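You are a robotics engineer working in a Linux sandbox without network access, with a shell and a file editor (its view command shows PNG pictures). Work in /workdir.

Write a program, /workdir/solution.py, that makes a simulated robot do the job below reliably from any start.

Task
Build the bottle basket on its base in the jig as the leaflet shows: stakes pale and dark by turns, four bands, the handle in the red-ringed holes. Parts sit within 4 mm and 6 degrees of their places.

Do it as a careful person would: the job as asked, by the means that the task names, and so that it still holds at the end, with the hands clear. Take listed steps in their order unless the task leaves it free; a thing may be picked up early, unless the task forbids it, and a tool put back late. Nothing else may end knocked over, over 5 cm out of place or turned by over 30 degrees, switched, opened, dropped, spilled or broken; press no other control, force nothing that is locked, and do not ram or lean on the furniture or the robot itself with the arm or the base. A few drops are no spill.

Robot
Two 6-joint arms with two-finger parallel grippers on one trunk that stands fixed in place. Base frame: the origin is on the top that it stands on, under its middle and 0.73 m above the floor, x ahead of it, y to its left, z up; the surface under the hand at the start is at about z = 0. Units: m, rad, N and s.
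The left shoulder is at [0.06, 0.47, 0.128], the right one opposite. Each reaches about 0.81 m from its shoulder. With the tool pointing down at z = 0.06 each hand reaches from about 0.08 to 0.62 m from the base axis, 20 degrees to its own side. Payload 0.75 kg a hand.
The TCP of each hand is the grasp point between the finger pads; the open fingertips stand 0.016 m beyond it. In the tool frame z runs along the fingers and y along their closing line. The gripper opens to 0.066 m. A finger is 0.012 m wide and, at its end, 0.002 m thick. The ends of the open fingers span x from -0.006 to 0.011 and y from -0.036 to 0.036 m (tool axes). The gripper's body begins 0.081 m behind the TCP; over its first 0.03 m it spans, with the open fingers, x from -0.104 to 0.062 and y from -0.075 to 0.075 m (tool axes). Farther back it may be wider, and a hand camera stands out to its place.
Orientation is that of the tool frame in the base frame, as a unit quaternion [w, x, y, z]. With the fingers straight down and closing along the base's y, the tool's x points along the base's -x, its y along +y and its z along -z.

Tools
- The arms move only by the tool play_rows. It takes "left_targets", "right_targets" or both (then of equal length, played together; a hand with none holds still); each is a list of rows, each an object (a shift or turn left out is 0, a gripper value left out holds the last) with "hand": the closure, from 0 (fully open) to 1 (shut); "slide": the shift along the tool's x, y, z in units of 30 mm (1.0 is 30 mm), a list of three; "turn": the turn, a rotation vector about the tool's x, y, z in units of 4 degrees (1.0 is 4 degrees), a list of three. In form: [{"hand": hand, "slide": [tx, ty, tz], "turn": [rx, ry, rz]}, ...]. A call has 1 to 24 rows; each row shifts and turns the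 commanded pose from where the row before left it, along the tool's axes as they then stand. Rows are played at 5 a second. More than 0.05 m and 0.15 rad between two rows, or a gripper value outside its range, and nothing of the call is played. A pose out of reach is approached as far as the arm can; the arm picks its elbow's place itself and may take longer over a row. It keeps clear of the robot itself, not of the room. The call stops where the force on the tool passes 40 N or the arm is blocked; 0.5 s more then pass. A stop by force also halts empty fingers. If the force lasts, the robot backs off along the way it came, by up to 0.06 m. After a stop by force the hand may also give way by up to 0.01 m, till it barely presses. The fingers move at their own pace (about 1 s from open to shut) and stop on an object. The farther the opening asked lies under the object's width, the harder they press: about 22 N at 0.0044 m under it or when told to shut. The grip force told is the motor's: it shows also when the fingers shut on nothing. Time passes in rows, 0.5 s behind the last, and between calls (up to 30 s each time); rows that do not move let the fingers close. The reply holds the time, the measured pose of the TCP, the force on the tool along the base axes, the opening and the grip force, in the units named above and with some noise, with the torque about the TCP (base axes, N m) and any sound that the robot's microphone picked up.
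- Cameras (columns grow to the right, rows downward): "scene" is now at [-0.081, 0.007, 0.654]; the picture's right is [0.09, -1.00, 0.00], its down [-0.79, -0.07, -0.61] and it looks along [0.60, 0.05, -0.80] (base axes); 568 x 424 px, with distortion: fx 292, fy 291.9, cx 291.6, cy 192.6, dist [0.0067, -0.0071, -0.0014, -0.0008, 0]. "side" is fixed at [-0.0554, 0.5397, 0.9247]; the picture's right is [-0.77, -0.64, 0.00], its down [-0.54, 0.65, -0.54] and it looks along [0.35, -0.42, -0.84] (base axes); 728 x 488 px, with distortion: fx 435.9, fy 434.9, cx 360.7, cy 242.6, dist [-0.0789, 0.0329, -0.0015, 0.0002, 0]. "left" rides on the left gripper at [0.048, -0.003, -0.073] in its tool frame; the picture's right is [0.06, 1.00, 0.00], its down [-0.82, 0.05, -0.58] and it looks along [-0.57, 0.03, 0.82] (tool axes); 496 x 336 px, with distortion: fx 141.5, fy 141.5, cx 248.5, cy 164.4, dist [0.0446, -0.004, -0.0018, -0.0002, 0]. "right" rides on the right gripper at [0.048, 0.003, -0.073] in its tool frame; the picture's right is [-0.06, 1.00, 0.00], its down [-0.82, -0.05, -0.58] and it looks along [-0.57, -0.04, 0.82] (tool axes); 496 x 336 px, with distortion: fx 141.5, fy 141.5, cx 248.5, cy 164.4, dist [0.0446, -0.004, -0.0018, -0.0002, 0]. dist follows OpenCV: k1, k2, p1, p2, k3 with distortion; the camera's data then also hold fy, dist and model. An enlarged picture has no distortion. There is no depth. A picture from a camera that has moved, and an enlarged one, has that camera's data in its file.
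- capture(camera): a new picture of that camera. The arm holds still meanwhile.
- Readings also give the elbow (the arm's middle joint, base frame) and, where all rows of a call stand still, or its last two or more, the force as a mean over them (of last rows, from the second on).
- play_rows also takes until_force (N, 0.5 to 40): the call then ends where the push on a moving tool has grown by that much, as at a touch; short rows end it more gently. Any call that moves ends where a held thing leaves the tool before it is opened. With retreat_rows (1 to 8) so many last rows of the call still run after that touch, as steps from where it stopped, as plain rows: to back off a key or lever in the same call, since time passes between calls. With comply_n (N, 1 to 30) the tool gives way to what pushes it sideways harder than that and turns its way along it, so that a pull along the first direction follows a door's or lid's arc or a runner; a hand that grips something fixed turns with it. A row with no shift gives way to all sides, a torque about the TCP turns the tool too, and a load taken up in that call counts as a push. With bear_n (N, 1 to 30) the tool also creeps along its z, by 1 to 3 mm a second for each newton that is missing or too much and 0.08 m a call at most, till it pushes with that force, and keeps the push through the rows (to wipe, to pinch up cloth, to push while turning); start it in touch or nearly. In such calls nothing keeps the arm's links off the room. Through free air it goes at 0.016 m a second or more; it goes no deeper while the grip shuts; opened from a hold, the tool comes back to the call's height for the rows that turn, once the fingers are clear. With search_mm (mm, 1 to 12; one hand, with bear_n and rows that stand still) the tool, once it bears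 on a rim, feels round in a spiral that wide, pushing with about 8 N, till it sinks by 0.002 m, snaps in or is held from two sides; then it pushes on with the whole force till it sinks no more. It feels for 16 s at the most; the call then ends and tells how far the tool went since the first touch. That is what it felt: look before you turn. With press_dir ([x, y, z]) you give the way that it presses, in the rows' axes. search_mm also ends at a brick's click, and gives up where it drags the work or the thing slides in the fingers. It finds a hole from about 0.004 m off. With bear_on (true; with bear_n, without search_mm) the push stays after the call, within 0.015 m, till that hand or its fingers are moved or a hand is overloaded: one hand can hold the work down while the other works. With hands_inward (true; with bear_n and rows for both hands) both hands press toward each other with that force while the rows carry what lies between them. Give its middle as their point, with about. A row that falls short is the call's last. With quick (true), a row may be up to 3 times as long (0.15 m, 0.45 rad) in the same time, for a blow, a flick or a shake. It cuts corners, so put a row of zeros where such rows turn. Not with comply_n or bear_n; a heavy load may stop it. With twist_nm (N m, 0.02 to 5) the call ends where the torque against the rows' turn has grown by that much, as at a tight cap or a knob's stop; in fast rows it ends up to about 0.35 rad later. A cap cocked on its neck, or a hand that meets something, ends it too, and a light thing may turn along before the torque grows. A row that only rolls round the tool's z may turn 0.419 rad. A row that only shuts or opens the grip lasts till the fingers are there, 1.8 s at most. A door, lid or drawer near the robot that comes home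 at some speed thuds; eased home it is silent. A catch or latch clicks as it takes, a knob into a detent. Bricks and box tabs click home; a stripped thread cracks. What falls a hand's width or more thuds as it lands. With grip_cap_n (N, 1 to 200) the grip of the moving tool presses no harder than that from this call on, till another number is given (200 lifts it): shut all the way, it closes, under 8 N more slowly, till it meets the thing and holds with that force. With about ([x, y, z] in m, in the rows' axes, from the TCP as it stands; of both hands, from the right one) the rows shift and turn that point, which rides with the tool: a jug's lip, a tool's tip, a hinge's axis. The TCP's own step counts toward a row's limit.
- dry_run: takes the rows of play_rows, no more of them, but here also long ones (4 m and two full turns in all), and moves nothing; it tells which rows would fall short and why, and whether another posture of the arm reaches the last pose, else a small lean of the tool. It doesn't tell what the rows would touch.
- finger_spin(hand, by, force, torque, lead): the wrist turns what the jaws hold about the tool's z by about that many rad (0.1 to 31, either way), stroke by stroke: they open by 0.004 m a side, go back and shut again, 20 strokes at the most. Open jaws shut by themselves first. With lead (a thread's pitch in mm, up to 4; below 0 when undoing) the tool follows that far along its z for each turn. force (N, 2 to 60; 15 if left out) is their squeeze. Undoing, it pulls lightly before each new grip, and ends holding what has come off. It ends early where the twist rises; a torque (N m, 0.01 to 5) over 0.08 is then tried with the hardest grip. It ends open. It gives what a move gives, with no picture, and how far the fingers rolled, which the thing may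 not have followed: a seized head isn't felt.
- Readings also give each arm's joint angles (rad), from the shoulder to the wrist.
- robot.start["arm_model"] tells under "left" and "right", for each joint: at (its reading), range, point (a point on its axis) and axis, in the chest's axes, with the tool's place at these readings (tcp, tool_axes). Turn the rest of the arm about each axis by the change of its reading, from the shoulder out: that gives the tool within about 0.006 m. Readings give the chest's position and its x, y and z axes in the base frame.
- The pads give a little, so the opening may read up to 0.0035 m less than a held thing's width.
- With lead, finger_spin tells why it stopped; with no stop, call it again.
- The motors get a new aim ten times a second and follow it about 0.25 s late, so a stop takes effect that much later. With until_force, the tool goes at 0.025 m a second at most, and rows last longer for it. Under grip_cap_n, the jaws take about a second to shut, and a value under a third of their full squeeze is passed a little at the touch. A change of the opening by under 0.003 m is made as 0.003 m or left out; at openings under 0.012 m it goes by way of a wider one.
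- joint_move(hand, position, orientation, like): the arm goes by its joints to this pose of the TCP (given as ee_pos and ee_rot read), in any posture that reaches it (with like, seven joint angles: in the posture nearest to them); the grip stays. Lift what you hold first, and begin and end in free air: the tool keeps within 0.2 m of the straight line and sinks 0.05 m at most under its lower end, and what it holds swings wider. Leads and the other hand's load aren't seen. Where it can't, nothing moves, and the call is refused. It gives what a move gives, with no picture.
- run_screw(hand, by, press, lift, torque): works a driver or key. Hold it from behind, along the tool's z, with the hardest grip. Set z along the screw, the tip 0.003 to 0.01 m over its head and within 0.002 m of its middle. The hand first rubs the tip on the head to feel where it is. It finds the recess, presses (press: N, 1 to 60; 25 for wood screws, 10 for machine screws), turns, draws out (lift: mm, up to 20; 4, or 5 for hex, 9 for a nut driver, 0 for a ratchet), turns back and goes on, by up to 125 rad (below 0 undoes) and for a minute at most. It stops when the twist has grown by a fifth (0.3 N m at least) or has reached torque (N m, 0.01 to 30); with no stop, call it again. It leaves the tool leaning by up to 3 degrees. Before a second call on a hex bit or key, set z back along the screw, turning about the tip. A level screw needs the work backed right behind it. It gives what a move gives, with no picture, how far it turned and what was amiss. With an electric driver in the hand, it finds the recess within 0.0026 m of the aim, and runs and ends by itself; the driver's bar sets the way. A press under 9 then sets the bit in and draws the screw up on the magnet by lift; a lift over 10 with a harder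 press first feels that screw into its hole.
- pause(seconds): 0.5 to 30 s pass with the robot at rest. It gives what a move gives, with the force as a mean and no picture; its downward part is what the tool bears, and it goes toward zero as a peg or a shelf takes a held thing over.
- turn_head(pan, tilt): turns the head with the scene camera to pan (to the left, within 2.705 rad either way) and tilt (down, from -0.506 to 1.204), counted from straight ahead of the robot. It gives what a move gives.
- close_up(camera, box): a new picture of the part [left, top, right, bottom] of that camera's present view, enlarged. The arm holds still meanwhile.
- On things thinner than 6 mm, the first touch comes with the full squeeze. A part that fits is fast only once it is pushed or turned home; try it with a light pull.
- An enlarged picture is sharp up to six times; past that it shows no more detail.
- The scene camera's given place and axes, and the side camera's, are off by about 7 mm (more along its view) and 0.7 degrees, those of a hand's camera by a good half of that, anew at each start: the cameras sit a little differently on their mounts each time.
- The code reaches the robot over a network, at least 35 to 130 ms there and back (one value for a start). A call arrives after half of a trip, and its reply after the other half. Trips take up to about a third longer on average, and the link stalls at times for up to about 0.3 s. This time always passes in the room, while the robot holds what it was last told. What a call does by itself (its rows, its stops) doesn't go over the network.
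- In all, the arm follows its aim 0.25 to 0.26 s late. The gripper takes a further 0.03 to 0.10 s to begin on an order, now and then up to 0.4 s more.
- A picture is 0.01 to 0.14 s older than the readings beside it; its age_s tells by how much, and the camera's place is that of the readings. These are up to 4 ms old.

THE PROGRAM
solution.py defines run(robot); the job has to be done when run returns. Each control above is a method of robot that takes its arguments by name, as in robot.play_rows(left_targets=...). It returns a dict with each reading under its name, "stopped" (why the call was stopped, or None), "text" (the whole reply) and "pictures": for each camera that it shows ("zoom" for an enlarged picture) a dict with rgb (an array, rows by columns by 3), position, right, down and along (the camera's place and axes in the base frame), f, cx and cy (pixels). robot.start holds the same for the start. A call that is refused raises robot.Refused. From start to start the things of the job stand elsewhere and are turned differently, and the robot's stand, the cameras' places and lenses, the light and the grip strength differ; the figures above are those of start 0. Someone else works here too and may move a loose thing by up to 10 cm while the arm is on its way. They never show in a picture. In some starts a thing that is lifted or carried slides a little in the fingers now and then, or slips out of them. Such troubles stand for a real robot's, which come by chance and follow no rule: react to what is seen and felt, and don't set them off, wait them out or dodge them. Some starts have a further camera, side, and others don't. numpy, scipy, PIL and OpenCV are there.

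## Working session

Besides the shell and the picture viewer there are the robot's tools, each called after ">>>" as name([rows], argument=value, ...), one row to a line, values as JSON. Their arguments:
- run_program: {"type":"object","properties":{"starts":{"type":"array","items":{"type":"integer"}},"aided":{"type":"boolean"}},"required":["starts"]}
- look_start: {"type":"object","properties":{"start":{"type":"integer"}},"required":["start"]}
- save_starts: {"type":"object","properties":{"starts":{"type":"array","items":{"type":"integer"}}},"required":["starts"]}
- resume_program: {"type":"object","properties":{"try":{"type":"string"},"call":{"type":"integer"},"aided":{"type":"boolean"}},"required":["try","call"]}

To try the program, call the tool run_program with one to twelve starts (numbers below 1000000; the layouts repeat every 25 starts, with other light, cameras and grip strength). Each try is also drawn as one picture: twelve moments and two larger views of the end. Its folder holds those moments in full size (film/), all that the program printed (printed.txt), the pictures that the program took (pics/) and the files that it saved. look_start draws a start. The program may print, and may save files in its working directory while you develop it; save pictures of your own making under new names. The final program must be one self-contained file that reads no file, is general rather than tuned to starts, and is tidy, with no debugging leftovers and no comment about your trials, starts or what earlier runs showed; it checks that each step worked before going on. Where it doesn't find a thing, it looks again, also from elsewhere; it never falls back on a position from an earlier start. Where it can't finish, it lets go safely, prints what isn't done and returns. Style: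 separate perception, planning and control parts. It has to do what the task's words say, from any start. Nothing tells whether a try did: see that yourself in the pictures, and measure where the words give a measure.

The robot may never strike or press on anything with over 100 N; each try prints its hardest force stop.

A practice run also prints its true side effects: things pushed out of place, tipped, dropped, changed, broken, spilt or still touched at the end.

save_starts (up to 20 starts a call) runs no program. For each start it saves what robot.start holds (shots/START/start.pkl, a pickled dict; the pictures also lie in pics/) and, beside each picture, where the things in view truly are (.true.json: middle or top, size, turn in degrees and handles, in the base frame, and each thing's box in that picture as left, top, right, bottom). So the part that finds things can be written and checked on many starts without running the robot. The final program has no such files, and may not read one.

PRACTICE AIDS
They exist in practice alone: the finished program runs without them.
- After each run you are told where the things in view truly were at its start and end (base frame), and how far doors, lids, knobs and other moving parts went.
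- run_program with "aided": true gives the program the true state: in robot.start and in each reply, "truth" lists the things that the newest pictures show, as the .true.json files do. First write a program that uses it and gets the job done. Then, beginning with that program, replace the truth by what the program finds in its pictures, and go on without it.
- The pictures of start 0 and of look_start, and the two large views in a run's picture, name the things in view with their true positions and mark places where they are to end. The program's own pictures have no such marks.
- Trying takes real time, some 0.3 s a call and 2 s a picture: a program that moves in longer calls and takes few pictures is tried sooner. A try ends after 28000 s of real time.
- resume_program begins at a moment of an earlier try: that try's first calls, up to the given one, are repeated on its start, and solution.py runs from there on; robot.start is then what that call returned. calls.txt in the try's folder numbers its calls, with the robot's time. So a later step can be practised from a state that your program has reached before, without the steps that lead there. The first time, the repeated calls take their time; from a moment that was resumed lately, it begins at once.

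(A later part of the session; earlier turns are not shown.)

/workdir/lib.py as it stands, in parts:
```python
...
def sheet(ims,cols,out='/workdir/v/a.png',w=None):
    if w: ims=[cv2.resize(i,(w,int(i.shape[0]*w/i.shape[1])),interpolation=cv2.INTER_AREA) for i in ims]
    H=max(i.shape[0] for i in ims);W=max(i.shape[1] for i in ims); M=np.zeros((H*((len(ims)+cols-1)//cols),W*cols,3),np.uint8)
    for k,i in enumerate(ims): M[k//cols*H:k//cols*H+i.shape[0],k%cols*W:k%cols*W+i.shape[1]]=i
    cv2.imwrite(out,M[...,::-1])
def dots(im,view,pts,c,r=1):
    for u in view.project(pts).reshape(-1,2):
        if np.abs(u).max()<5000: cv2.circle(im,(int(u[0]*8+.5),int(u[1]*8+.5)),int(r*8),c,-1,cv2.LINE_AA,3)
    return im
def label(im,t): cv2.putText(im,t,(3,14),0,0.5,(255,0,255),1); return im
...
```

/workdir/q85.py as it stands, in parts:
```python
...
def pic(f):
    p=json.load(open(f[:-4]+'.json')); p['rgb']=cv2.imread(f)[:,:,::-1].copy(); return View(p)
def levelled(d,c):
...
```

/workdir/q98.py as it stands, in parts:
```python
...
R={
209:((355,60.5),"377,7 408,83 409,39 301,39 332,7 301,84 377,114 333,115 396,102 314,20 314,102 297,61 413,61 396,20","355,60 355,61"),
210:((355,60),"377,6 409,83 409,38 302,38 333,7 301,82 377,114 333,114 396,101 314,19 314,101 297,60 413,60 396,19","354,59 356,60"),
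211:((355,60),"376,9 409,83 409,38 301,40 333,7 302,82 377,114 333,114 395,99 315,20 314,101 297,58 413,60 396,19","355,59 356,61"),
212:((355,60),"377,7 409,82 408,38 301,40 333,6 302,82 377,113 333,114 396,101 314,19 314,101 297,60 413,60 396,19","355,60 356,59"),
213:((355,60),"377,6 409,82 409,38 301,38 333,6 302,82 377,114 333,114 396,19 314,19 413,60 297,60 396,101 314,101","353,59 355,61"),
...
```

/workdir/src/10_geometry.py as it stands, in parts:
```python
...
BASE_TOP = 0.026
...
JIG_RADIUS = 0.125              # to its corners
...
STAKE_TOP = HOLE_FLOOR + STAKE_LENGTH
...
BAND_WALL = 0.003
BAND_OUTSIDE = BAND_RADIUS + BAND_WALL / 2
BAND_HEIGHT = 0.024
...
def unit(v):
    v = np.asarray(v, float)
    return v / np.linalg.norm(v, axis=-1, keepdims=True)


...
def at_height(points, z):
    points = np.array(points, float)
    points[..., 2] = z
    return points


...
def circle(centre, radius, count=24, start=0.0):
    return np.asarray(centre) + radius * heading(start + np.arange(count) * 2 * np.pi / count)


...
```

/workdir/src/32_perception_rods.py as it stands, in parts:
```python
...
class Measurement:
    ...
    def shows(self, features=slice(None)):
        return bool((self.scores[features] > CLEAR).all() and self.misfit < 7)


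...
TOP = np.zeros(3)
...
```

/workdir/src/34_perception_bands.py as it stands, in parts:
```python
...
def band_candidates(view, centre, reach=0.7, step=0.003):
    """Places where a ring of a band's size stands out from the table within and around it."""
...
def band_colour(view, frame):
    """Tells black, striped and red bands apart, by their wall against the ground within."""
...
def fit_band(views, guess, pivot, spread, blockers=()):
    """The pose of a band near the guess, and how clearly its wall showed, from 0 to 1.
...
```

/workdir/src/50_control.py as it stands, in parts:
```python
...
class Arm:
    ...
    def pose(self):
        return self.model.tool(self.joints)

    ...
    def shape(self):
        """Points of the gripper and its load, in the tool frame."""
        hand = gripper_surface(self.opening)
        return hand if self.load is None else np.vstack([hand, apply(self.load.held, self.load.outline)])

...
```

View /workdir/v/end_057.png

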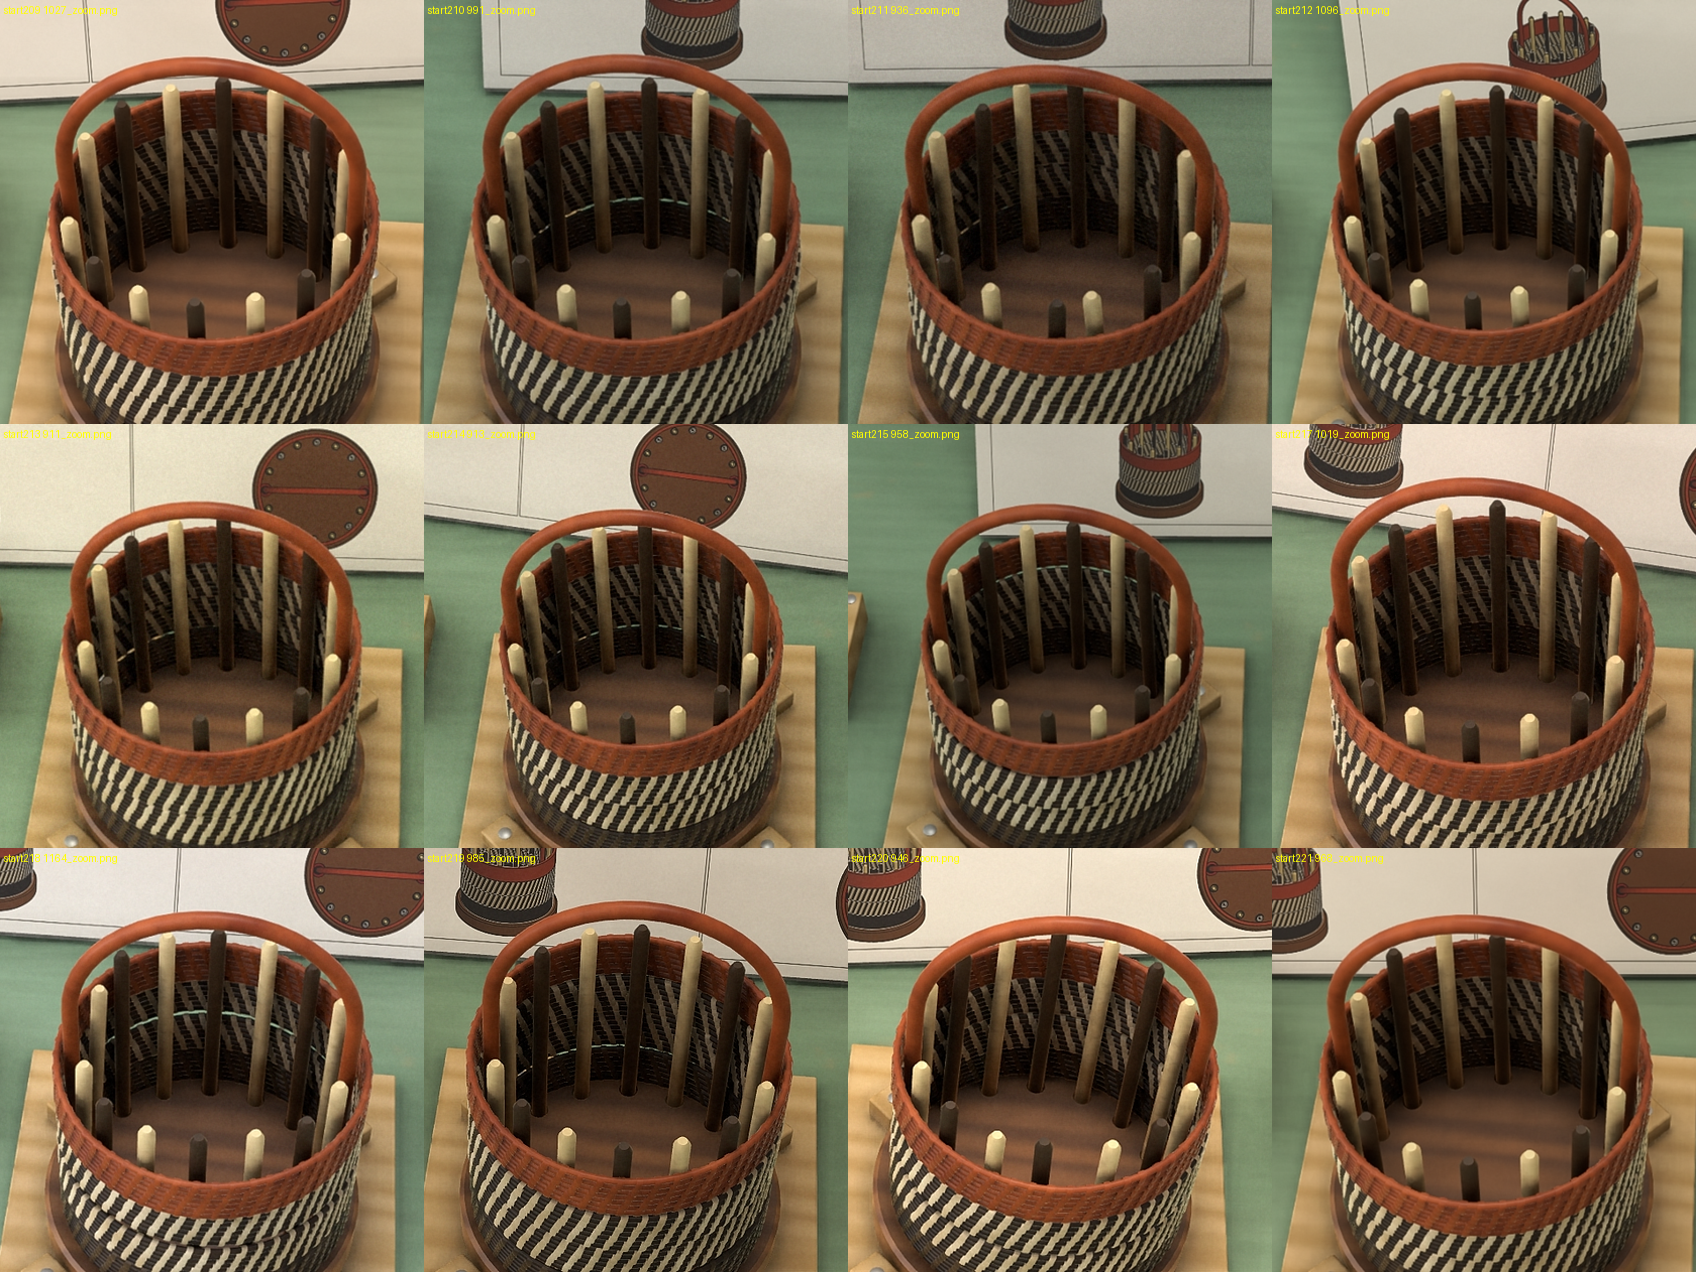

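```bash
cd /workdir && cat q85.py | head -40; cat q90.py; sed -n 1,108p src/34_perception_bands.py; tail -30 runs/057_start218/calls.txt | head -5
```

```text
import sys,os
from lib import *
def pic(f):
    p=json.load(open(f[:-4]+'.json')); p['rgb']=cv2.imread(f)[:,:,::-1].copy(); return View(p)
def levelled(d,c):
    fs=sorted(glob.glob(d+'/pics/*zoom.png'),key=lambda p:int(os.path.basename(p).split('_')[0]))
    base=Base(np.array([c[0]/1e3,c[1]/1e3,BASE_TOP]),np.pi/2); last=pic(fs[-1])
    for f in fs[:6]:
        v=pic(f)
        if np.abs(v.given-last.given).max()>0.003: continue
        ring,score=match_hole_ring(v,base.centre,[np.pi/2])
        marks,seen=locate_holes(v,base.holes,ring,0.005)
        if len(marks)>=12: corr=inverse(v.given)@fit_fixed_camera(v,marks,seen).frame; break
    out=[]
    for f in fs:
        v=pic(f)
        if np.abs(v.given-last.given).max()<0.003: out.append((int(os.path.basename(f).split('_')[0]),v.placed(v.given@corr)))
    return base,out
if __name__=='__main__':
    base,vs=levelled('runs/049_start157',(355,60))
    ims=[]
    for n,v in vs:
        if n<600 or not v.shows(base.centre[None]+0.06*UP).all(): continue
        r=[]
        for layer in range(4):
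            top=pose(at_height(base.centre,BASE_TOP+layer*BAND_HEIGHT))
            b,sc=fit_band([v],top,TOP,(0.004,0.004,0.0003,0.003,0.003,0.001))
            r.append('%s %.2f'%(mm((b[:3,3]-top[:3,3])[:2]),sc))
        print(n,int(v.focal[0]),' | '.join(r))
        ims.append(label(v.picture['rgb'].copy(),str(n)))
    sheet(ims[-30:],6,'/workdir/v/a157.png',w=284)
import sys,glob,os,cv2,numpy as np
from lib import sheet,label
d,a,b=sys.argv[1],int(sys.argv[2]),int(sys.argv[3]); step=int(sys.argv[4]) if len(sys.argv)>4 else 1
fs=sorted(glob.glob(f'runs/{d}/pics/*.png'),key=lambda p:int(os.path.basename(p).split('_')[0]))
fs=[f for f in fs if a<=int(os.path.basename(f).split('_')[0])<=b and 'zoom' in f][::step]
print(len(fs),[int(os.path.basename(f).split('_')[0]) for f in fs])
cols=6 if len(fs)>12 else 4
sheet([label(cv2.resize(cv2.imread(f)[:,:,::-1],(1560//cols,1100//cols),interpolation=cv2.INTER_AREA),os.path.basename(f).split('_')[0]) for f in fs[:36]],cols)


# ======================================================================================
# Perception: bands
# ======================================================================================
# A band's frame lies in the middle of its lower rim.

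def band_wall(count=48, z=BAND_HEIGHT / 2):
    return circle(z * UP, BAND_RADIUS, count)


def band_candidates(view, centre, reach=0.7, step=0.003):
    """Places where a ring of a band's size stands out from the table within and around it."""
    grid = level_grid(at_height(centre, BAND_HEIGHT / 2), reach, step)
    colours = np.log(view.colours(grid) + 20)
    image = np.dstack([0.5 * colours.mean(-1), 2 * (colours[..., 0] - colours[..., 1])])
    image = cv2.GaussianBlur(image, (0, 0), 0.7) * view.shows(grid)[..., None]

    def ring(radius):
        return np.array([np.roll(image, -np.round(offset[:2] / step).astype(int), axis=(0, 1))
                         for offset in circle((0, 0, 0), radius, 24)])

    wall, inside, outside = (ring(BAND_RADIUS + by) for by in (0, -0.022, 0.022))
    contrast = np.minimum(np.linalg.norm(wall - inside, axis=-1), np.linalg.norm(wall - outside, axis=-1))
    score = np.clip(contrast / 0.35, 0, 1).mean(0) - np.linalg.norm(inside - inside.mean(0), axis=-1).mean(0)
    return [(at_height(grid[p], 0.0), float(score[p])) for p in best_peaks(score, 8, int(0.06 / step))]


def band_colour(view, frame):
    """Tells black, striped and red bands apart, by their wall against the ground within."""
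    wall = view.colours(apply(frame, band_wall(240))[None])[0]
    ground = np.median(view.colours(apply(frame, circle((0, 0, 0), 0.035))[None])[0], axis=0)
    if np.median(redness(wall)) > 0.42:
        return "red"
    return "striped" if np.percentile(wall[:, 0], 85) > 0.85 * ground[1] else "black"


def wall_profiles(view, frame, offsets, blockers):
    """Across a band's wall, at places all round it: how well both its edges fit each offset.

    Returns those places in the band's frame, the directions of the offsets, and the scores.
    """
    places = band_wall()
    points = apply(frame, places)
    seen = view.shows(points, margin=6)
    if len(blockers):
        seen &= segment_distance(blockers, view.eye + 0.04 * unit(points - view.eye), points).min(0) > 0.006
    if not seen.any():
        return np.zeros((0, 3)), np.zeros((0, 3)), np.zeros((0, len(offsets)))
    places, points = places[seen], points[seen]
    outward, up = unit(level(places)) @ frame[:3, :3].T, frame[:3, 2]
    tangent = np.cross(up, outward)
    across = unit(np.cross(tangent, points - view.eye))
    half = np.abs(across @ up) * (BAND_HEIGHT - BAND_WALL) / 2 + BAND_WALL / 2
    along = np.linspace(-0.004, 0.004, 9)[:, None, None, None]
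    middle = points[:, None] + offsets[:, None] * across[:, None] + along * tangent[:, None] \
        - along ** 2 / (2 * BAND_RADIUS) * outward[:, None]
    step = offsets[1] - offsets[0]
    rims = (tones(view.colours(middle + (side * half[:, None] * across)[:, None])) for side in (-1, 1))
    one, other = (edge_score(slopes(rim, 2, step).mean(0)) for rim in rims)
    return places, across, (one + other + np.minimum(one, other)) / 3


def fit_band(views, guess, pivot, spread, blockers=()):
    """The pose of a band near the guess, and how clearly its wall showed, from 0 to 1.

    The spread tells how far it may be shifted and turned about the pivot, in its own frame.
    """
    offsets, random = ticks_within(0.02, 0.0002), np.random.default_rng(0)
    frame, total, score, spread = guess, np.zeros(6), 0.0, np.asarray(spread)
    for reach, blurs in ((1.3, (0.002, 0.0015, 0.001, 0.0007, 0.0004)), (0.15, (0.0005, 0.0003, 0.0002))):
        found = [wall_profiles(view, frame, offsets, blockers) for view in views]
        places, across, profiles = (np.concatenate(part) for part in zip(*found))
        if len(places) < 10:
            return guess, 0.0
        across = across @ frame[:3, :3]
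        effect = np.hstack([across, np.cross(places - pivot, across)])
        mean, covariance = np.zeros(6), np.diag((reach * spread) ** 2)
        for blur in blurs:
            tries = random.multivariate_normal(mean, covariance, 3000)
            columns = np.clip(np.round((tries @ effect.T - offsets[0]) / 0.0002), 0, len(offsets) - 1)
            smooth = ndimage.gaussian_filter1d(profiles, blur / 0.0002, axis=1)
            scores = smooth[np.arange(len(places)), columns.astype(int)].mean(1)
            best = np.argsort(0.001 * (((total + tries) / spread) ** 2).sum(1) - scores)[:60]
            mean, covariance, score = tries[best].mean(0), 2 * np.cov(tries[best].T), scores[best].mean()
        total += mean
        frame = guess @ pose(pivot) @ small_pose(total) @ pose(-pivot)
    return frame, float(score)


def search_held_band(view, guess, pinch, blockers):
    """Like fit_band, for a band that may have tipped or swung far about the pinched point."""
    def fit(frame):
        return fit_band([view], frame, pinch, (0.002, 0.001, 0.002, 0.05, 0.04, 0.06), blockers)

    turns = itertools.product([0.0], ticks_within(0.36, 0.12), ticks_within(0.12, 0.12))
    fits = sorted((fit(guess @ pose(pinch, turn(t)) @ pose(-pinch)) for t in turns), key=lambda found: -found[1])
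    return max((fit(frame) for frame, _ in fits[:3]), key=lambda found: found[1])


def band_play(base, tops, layer):
    """By hole: how far the stakes let the band of a layer lie off towards the opposite side."""
    holes, seen = base.holes[list(tops)], np.reshape(list(tops.values()), (-1, 3))
    outward = unit(level(holes - base.centre))
    share = (BASE_TOP + layer * BAND_HEIGHT - HOLE_FLOOR) / STAKE_LENGTH
    gaps = BAND_OUTSIDE - BAND_WALL - HOLE_CIRCLE - STAKE_RADIUS + share * ((holes - seen) * outward).sum(1)
    limits = np.maximum(gaps, 1e-4) / np.maximum(outward @ outward.T, 1e-6)
    return dict(zip(tops, limits.min(1, initial=1.0)))
1073 1254.0 s play_rows
1074 1254.9 s play_rows
1075 1256.0 s play_rows
1076 1256.8 s play_rows
1077 1257.9 s play_rows
```

```bash
cd /workdir && cat > q100.py <<'E'
import sys, importlib.util
from lib import *
from q85 import levelled
def load(p):
    sp=importlib.util.spec_from_file_location('m',p); m=importlib.util.module_from_spec(sp); sp.loader.exec_module(m); return m
for m in (load('old/q98_056.py'),load('q98.py')):
  for s,(c,_,_) in m.R.items():
    base,vs=levelled(f'runs/{m.RUN}_start{s}',c)
    outline=np.vstack([base.outline,at_height(base.outline,STAKE_TOP)])
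    vs=[(n,v) for n,v in vs if n>550 and v.shows(outline).all()]
    rows=[]
    for n,v in vs[-22:]:
        f=[]
        for layer in (2,3):
            top=pose(at_height(base.centre,BASE_TOP+layer*BAND_HEIGHT))
            b,sc=fit_band([v],top,TOP,(0.004,0.004,0.0003,0.003,0.003,0.001))
            f.append((sc,1e3*(b[:3,3]-top[:3,3])[:2],band_colour(v,top)))
        rows.append((n,f))
    third=[(n,f[0]) for n,f in rows if f[1][2]!='red' and f[0][0]>0.5 and f[0][0]>f[1][0]]
    last=[(n,f[0]) for n,f in rows if f[1][2]=='red' and f[1][0]>0.5]
    print(s,'third band as top:',' '.join('%d %s %.2f'%(n,f[1].round(1),f[0]) for n,f in third[-1:]),'| covered:',' '.join('%d %s %.2f'%(n,f[1].round(1),f[0]) for n,f in last[-2:]),flush=True)
    if s==218: sheet([label(v.picture['rgb'].copy(),str(n)) for n,v in vs[-24:]],6,'/workdir/v/a218.png',w=284)
E
timeout 560 python3 q100.py
```

```text
222 third band as top: 883 [ 0.3 -1.3] 0.57 | covered: 967 [-0.9 -0.1] 0.50 968 [-0.9 -0. ] 0.49
207 third band as top: 783 [0.5 0.5] 0.62 | covered: 824 [-3.2 -0.7] 0.53 825 [-3.2 -0.9] 0.53
224 third band as top: 789 [-0.6 -0.6] 0.60 | covered: 830 [-3.2  0.3] 0.53 831 [-3.4  0.4] 0.53
216 third band as top: 793 [-1.4 -1.1] 0.64 | covered: 835 [-2.1  1.1] 0.55 836 [-1.9 -1. ] 0.56
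200 third band as top: 869 [0.3 0.6] 0.60 | covered: 910 [-0.6  0.7] 0.51 911 [-1.5 -0.8] 0.51
201 third band as top: 895 [ 0.4 -0.5] 0.54 | covered: 953 [14.4 -1.4] 0.50 954 [14.4 -1.5] 0.50
202 third band as top: 760 [-0.8 -0.2] 0.57 | covered: 803 [-3.4  1.1] 0.51 804 [-3.4  1.2] 0.50
203 third band as top: 809 [-0.4 -1.5] 0.58 | covered: 846 [-1.9 -0.2] 0.51 847 [-1.9 -0.2] 0.52
204 third band as top: 843 [0.  0.2] 0.58 | covered: 884 [-2.3  2. ] 0.51 885 [-2.4  1.8] 0.52
205 third band as top: 792 [ 0.3 -0.5] 0.57 | covered: 833 [-3.7 -1. ] 0.51 834 [-3.7 -0.7] 0.50
206 third band as top: 829 [-1.4 -0.6] 0.57 | covered: 877 [-2.1  0.2] 0.52 878 [-2.   0.2] 0.52
208 third band as top: 773 [ 0.6 -0.1] 0.58 | covered: 810 [-2.4  0.1] 0.55 811 [-2.4  0.1] 0.54
209 third band as top: 906 [-0.3  0.7] 0.57 | covered: 947 [-1.   1.2] 0.50 948 [-1.   1.2] 0.50
210 third band as top: 841 [ 0.7 -1.1] 0.55 | covered: 888 [-2.3  0.6] 0.49 889 [-2.3  0.5] 0.49
211 third band as top: 785 [ 0.8 -0.7] 0.56 | covered: 826 [-2.7 -1.2] 0.50 827 [-2.6 -1.3] 0.49
212 third band as top: 877 [ 0.7 -0.8] 0.57 | covered: 930 [-1.4 -1.2] 0.50 931 [-1.5 -1.2] 0.50
213 third band as top: 737 [-0.3 -1.7] 0.58 | covered: 774 [-1.5 -0.6] 0.54 775 [-1.5 -0.8] 0.54
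214 third band as top: 765 [0.4 1. ] 0.60 | covered: 808 [-1.2  0.4] 0.52 809 [-1.3  0.3] 0.52
215 third band as top: 811 [-1.4  0.9] 0.57 | covered: 858 [-1.5  1.2] 0.53 859 [-2.1  0.7] 0.54
217 third band as top: 841 [-0.1 -0.2] 0.59 | covered: 882 [-2.8  0.7] 0.49 883 [-2.6  0.9] 0.50
218 third band as top: 906 [ 0.1 -0.1] 0.57 | covered: 943 [-3.  -0.9] 0.51 944 [-3.2 -0. ] 0.50
219 third band as top: 792 [ 0.3 -0.5] 0.59 | covered: 844 [-0.4  1.2] 0.55 845 [-0.4  1. ] 0.56
220 third band as top: 803 [-0.2 -1.4] 0.63 | covered: 851 [-1.9  0.5] 0.55 852 [-1.9  0.6] 0.56
221 third band as top: 824 [0.4 0.7] 0.60 | covered: 866 [11.2  2.8] 0.52 867 [11.2  2.8] 0.52
```

```bash
cd /workdir && cat > q101.py <<'E'
from lib import *
from q85 import levelled
ims=[]
for d,c,n0 in (('057_start218',(355,10),None),('056_start201',(355,-39.5),None),('057_start221',(305,60.5),None)):
    base,vs=levelled('runs/'+d,c)
    outline=np.vstack([base.outline,at_height(base.outline,STAKE_TOP)])
    n,v=[(n,v) for n,v in vs if v.shows(outline).all()][-1]
    raw=v.picture['rgb'].copy(); im=raw.copy()
    for k,col in ((1,(0,255,255)),(2,(255,255,0)),(3,(0,255,0))):
        p=circle(at_height(base.centre,BASE_TOP+k*BAND_HEIGHT+0.0),BAND_OUTSIDE,72)
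        p=p[((p-base.centre)[:,:2]@unit((v.eye-base.centre)[:2]))>0]
        dots(im,v,p,col,1.0)
    ims.append((label(raw,f'{d} {n}'),im))
sheet([a for a,b in ims]+[b for a,b in ims],3,'/workdir/v/a.png',w=568)
E
python3 q101.py; for s in 056_start222 056_start216 056_start200 057_start212; do echo $s; grep -n "" runs/$s/printed.txt; done
```

```text
056_start222
1:Trying again, because the striped band was not gripped.
2:The basket is built.
056_start216
1:Trying again, because the black band was not gripped.
2:The basket is built.
056_start200
1:Trying again, because the black band was not gripped.
2:The basket is built.
057_start212
1:Trying again, because the black band was not gripped.
2:The basket is built.
```

View /workdir/v/a.png

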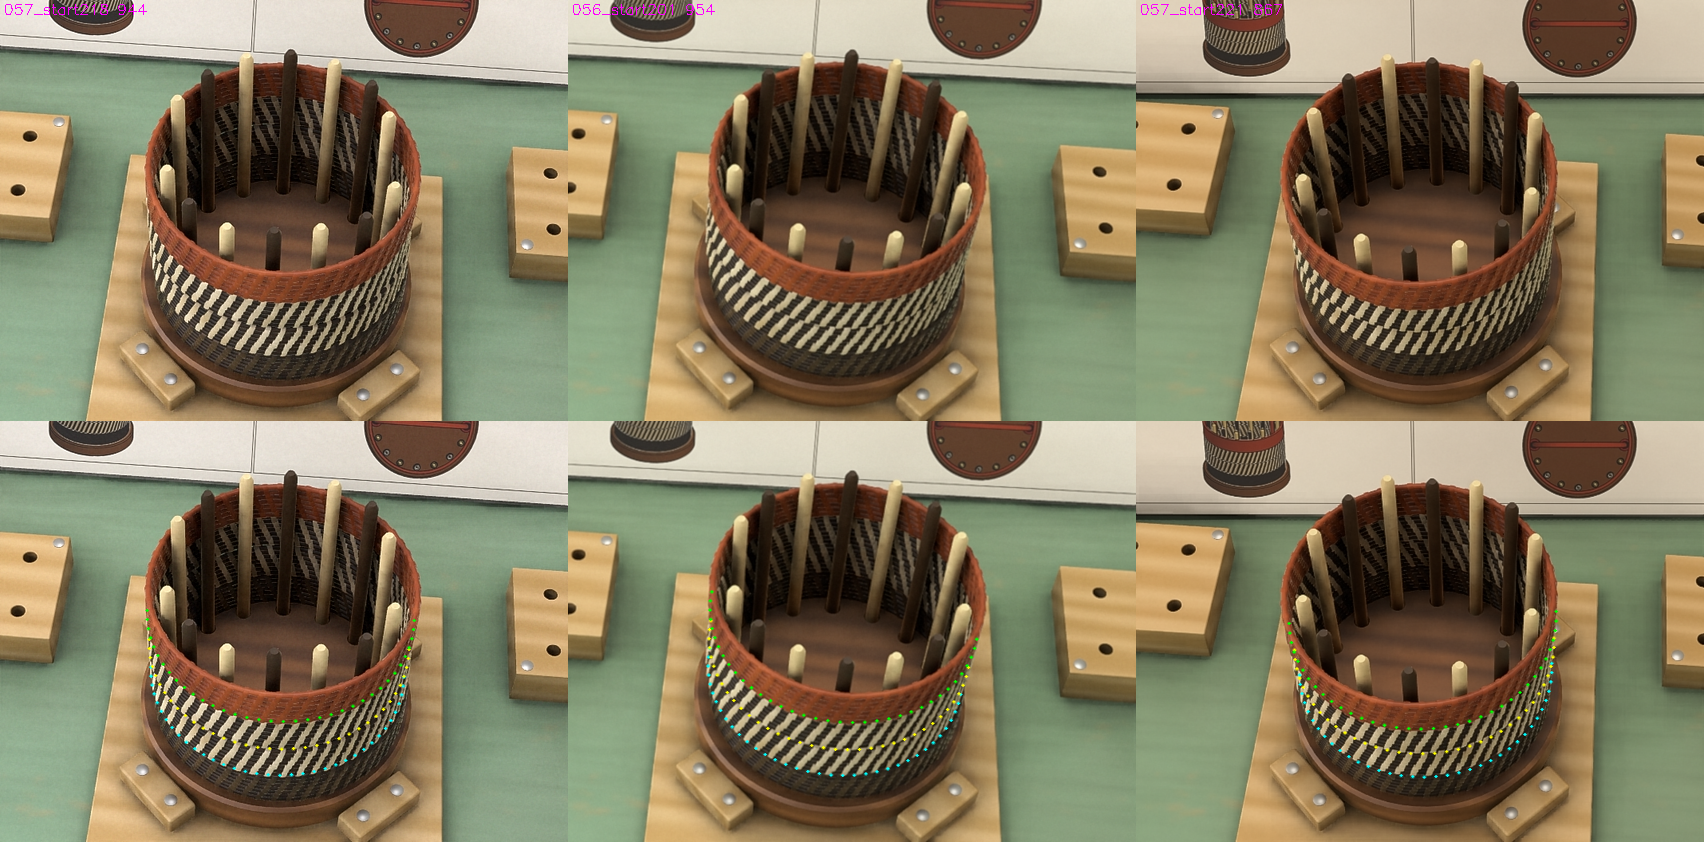

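```bash
cd /workdir && cat > q102.py <<'E'
from lib import *
from q85 import levelled
base,vs=levelled('runs/057_start218',(355,10))
n,v=vs[-1]
raw=v.picture['rgb'].copy(); ims=[]
for dx in (0,0.004):
    im=raw.copy()
    c=base.centre+(dx,0,0)
    p=circle(at_height(c,BASE_TOP+2*BAND_HEIGHT),BAND_OUTSIDE,60)
    near=((p-c)[:,:2]@unit((v.eye-c)[:2]))>0
    dots(im,v,p[near],(255,255,0),0.8)
    p=circle(at_height(c,BASE_TOP+3*BAND_HEIGHT),BAND_OUTSIDE-BAND_WALL,60)
    dots(im,v,p[~near],(0,255,0),0.8)
    h,w=im.shape[:2]; ims.append(label(cv2.resize(im[:,w//2-h//2:w//2+h//2],(848,848),interpolation=cv2.INTER_CUBIC),f'third band drawn at dx={dx*1e3:.0f} mm'))
sheet(ims,2,'/workdir/v/a.png',w=848)
outline=np.vstack([base.outline,at_height(base.outline,STAKE_TOP)])
w0=[v for n,v in vs if v.shows(outline).all()][-1]
# loose bands, by the head's wide views, before and after each missed grip
for d,c in (('056_start222',(355,-90)),('056_start216',(305,-39.5)),('056_start200',(355,60)),('057_start212',(355,60))):
    fs=sorted(glob.glob(f'runs/{d}/pics/*_scene.png'),key=lambda p:int(os.path.basename(p).split('_')[0]))
    print(d)
    from q85 import pic
    for f in fs:
        k=int(os.path.basename(f).split('_')[0])
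        if k<450: continue
        v=pic(f); ctr=np.array([c[0]/1e3,c[1]/1e3,BASE_TOP])
        out=sorted((round(m[1]*1e3),round(m[0]*1e3)) for m,s in band_candidates(v,ctr-(0.1,0,0)) if s>0.6 and np.linalg.norm(m-ctr)>JIG_RADIUS)
        print('  ',k,[(x,y) for y,x in out])
E
sed -i '1a import os' q102.py; python3 q102.py | uniq -f1 | head -70
```

```text
056_start222
   706 [(270, -510), (174, -249), (177, 63), (378, 300)]
   748 [(270, -510), (177, 63), (378, 300)]
   806 [(270, -510), (177, 63)]
   825 [(234, -582), (177, 63)]
   884 [(174, 63)]
056_start216
   638 [(214, -370), (79, -172), (106, 120), (238, 351)]
   659 [(214, -370), (28, -238), (106, 120), (238, 351)]
   705 [(214, -370), (106, 120), (238, 351)]
   750 [(214, -370), (106, 120)]
   794 [(106, 120)]
056_start200
   619 [(186, -306), (159, -105), (270, 258), (279, 471)]
   640 [(186, -306), (105, -132), (270, 258), (279, 471)]
   701 [(186, -306), (270, 258), (279, 471)]
   769 [(186, -306), (270, 258)]
   870 [(270, 258)]
057_start212
   687 [(243, -291), (147, -63), (870, 150), (126, 195), (351, 456)]
   726 [(243, -291), (156, 18), (870, 150), (126, 195), (351, 456)]
   773 [(243, -291), (870, 150), (126, 195), (351, 456)]
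   824 [(243, -291), (870, 150), (126, 195)]
   878 [(870, 150), (126, 195)]
```

View /workdir/v/a.png

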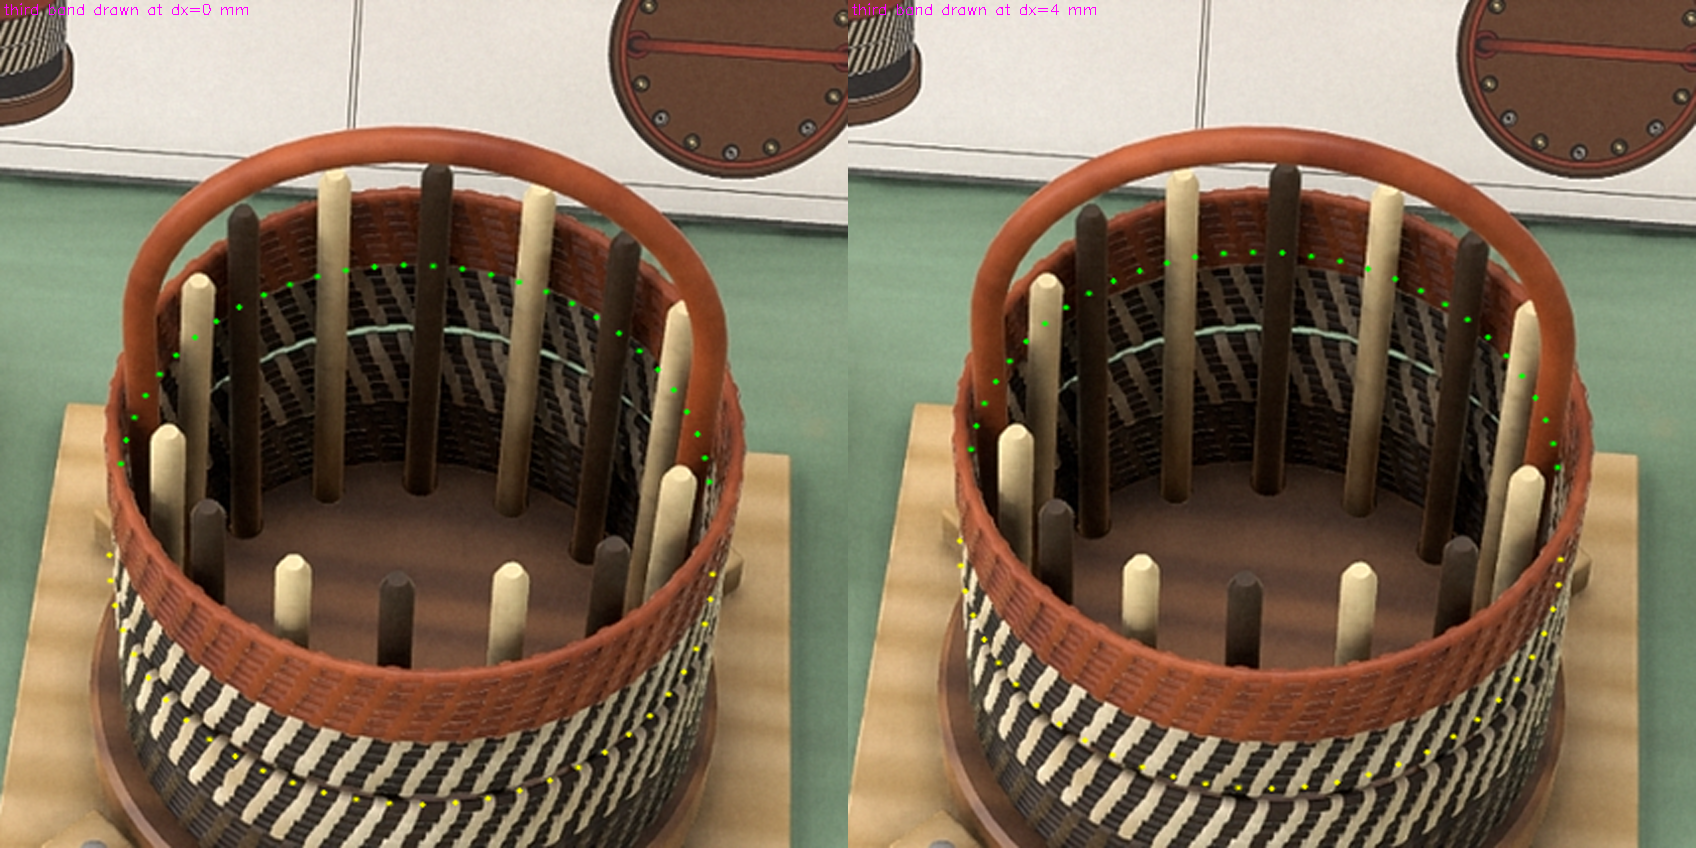

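```bash
cd /workdir && md5sum solution.py runs/056_start200/solution.py runs/057_start209/solution.py && sed -n 1,75p solution.py && echo ... && grep -n -i 'print(\|import \|trial\|debug\|earlier\|TODO\|layout\|\bstart [0-9]\|sleep\|imwrite\|\.save\|open(' solution.py && grep -n '^# [A-Z]' solution.py | head -40
```

```text
46e1b43b27a47a9d8ec5b20afb0ef374  solution.py
46e1b43b27a47a9d8ec5b20afb0ef374  runs/056_start200/solution.py
46e1b43b27a47a9d8ec5b20afb0ef374  runs/057_start209/solution.py
"""Builds the bottle basket in the leaflet's order: dark stakes, pale stakes, four bands, handle.

The head camera finds the parts. Each arm then learns its own errors by looking at the holes of
the base, and every part is measured in the fingers before it is set down.

Parts of this file: dimensions, geometry, calibration, perception, planning, control, the job.
Poses are 4 x 4 matrices, in metres, in a frame whose z = 0 is the table.
"""
import itertools
from collections import Counter
from contextlib import suppress
from dataclasses import dataclass
from functools import partial
from typing import Callable

import cv2
import numpy as np
from scipy import ndimage
from scipy.optimize import least_squares
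from scipy.spatial.transform import Rotation

# ======================================================================================
# Dimensions of the kit
# ======================================================================================

BASE_TOP = 0.026
BASE_RADIUS = 0.070
HOLE_CIRCLE = 0.058
HOLE_RADIUS = 0.0039
HOLE_PLANE = 0.0253             # where a bore begins, under its chamfer
HOLE_COUNT = 16
HANDLE_HOLES = (0, 8)           # the red-ringed ones
HOLE_FLOOR = 0.010
JIG_RADIUS = 0.125              # to its corners

STAKE_RADIUS = 0.0035           # the handle is made of the same rod
STAKE_LENGTH = 0.126
STAKE_TOP = HOLE_FLOOR + STAKE_LENGTH
STAKE_HOLES = {"dark": (2, 4, 6, 10, 12, 14), "pale": (1, 3, 5, 7, 9, 11, 13, 15)}
TAPER_LENGTH = 0.004
TAPER_WIDTH = 0.0015
RACK_TOP = 0.024
RACK_FLOOR = 0.006
RACK_PITCH = (0.040, 0.034)

BAND_RADIUS = 0.065             # to the middle of the wall
BAND_WALL = 0.003
BAND_OUTSIDE = BAND_RADIUS + BAND_WALL / 2
BAND_HEIGHT = 0.024
BAND_ORDER = ("black", "striped", "striped", "red")

LEG_LENGTH = 0.135              # of the handle, up to its half-round arch
HANDLE_SPAN = 2 * HOLE_CIRCLE
BLOCK_TOP = 0.034

UP = np.array([0.0, 0.0, 1.0])


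# ======================================================================================
# Geometry
# ======================================================================================

def unit(v):
    v = np.asarray(v, float)
    return v / np.linalg.norm(v, axis=-1, keepdims=True)


def turn(vector):
    """The rotation matrix of a rotation vector."""
    return cv2.Rodrigues(np.asarray(vector, float).reshape(3, 1))[0]


def turn_vector(matrix):
    return Rotation.from_matrix(matrix[:3, :3]).as_rotvec()

...
9:import itertools
10:from collections import Counter
11:from contextlib import suppress
12:from dataclasses import dataclass
13:from functools import partial
14:from typing import Callable
16:import cv2
17:import numpy as np
18:from scipy import ndimage
19:from scipy.optimize import least_squares
20:from scipy.spatial.transform import Rotation
1674:                print(f"Trying again, because {trouble}.")
2259:        print("The basket is built.")
2262:        print(f"Stopped because {trouble}. Not done: {', '.join(name for name, _ in job.steps)}.")
23:# Dimensions of the kit
60:# Geometry
267:# Calibration
356:# Perception: the base and its holes
481:# Perception: rods (stakes and the handle's legs)
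664:# A stake's frame lies in its top. The handle's lies in the top of one leg, with x towards the other.
819:# Perception: bands
821:# A band's frame lies in the middle of its lower rim.
927:# Planning
1297:# Control
1593:# The job
```

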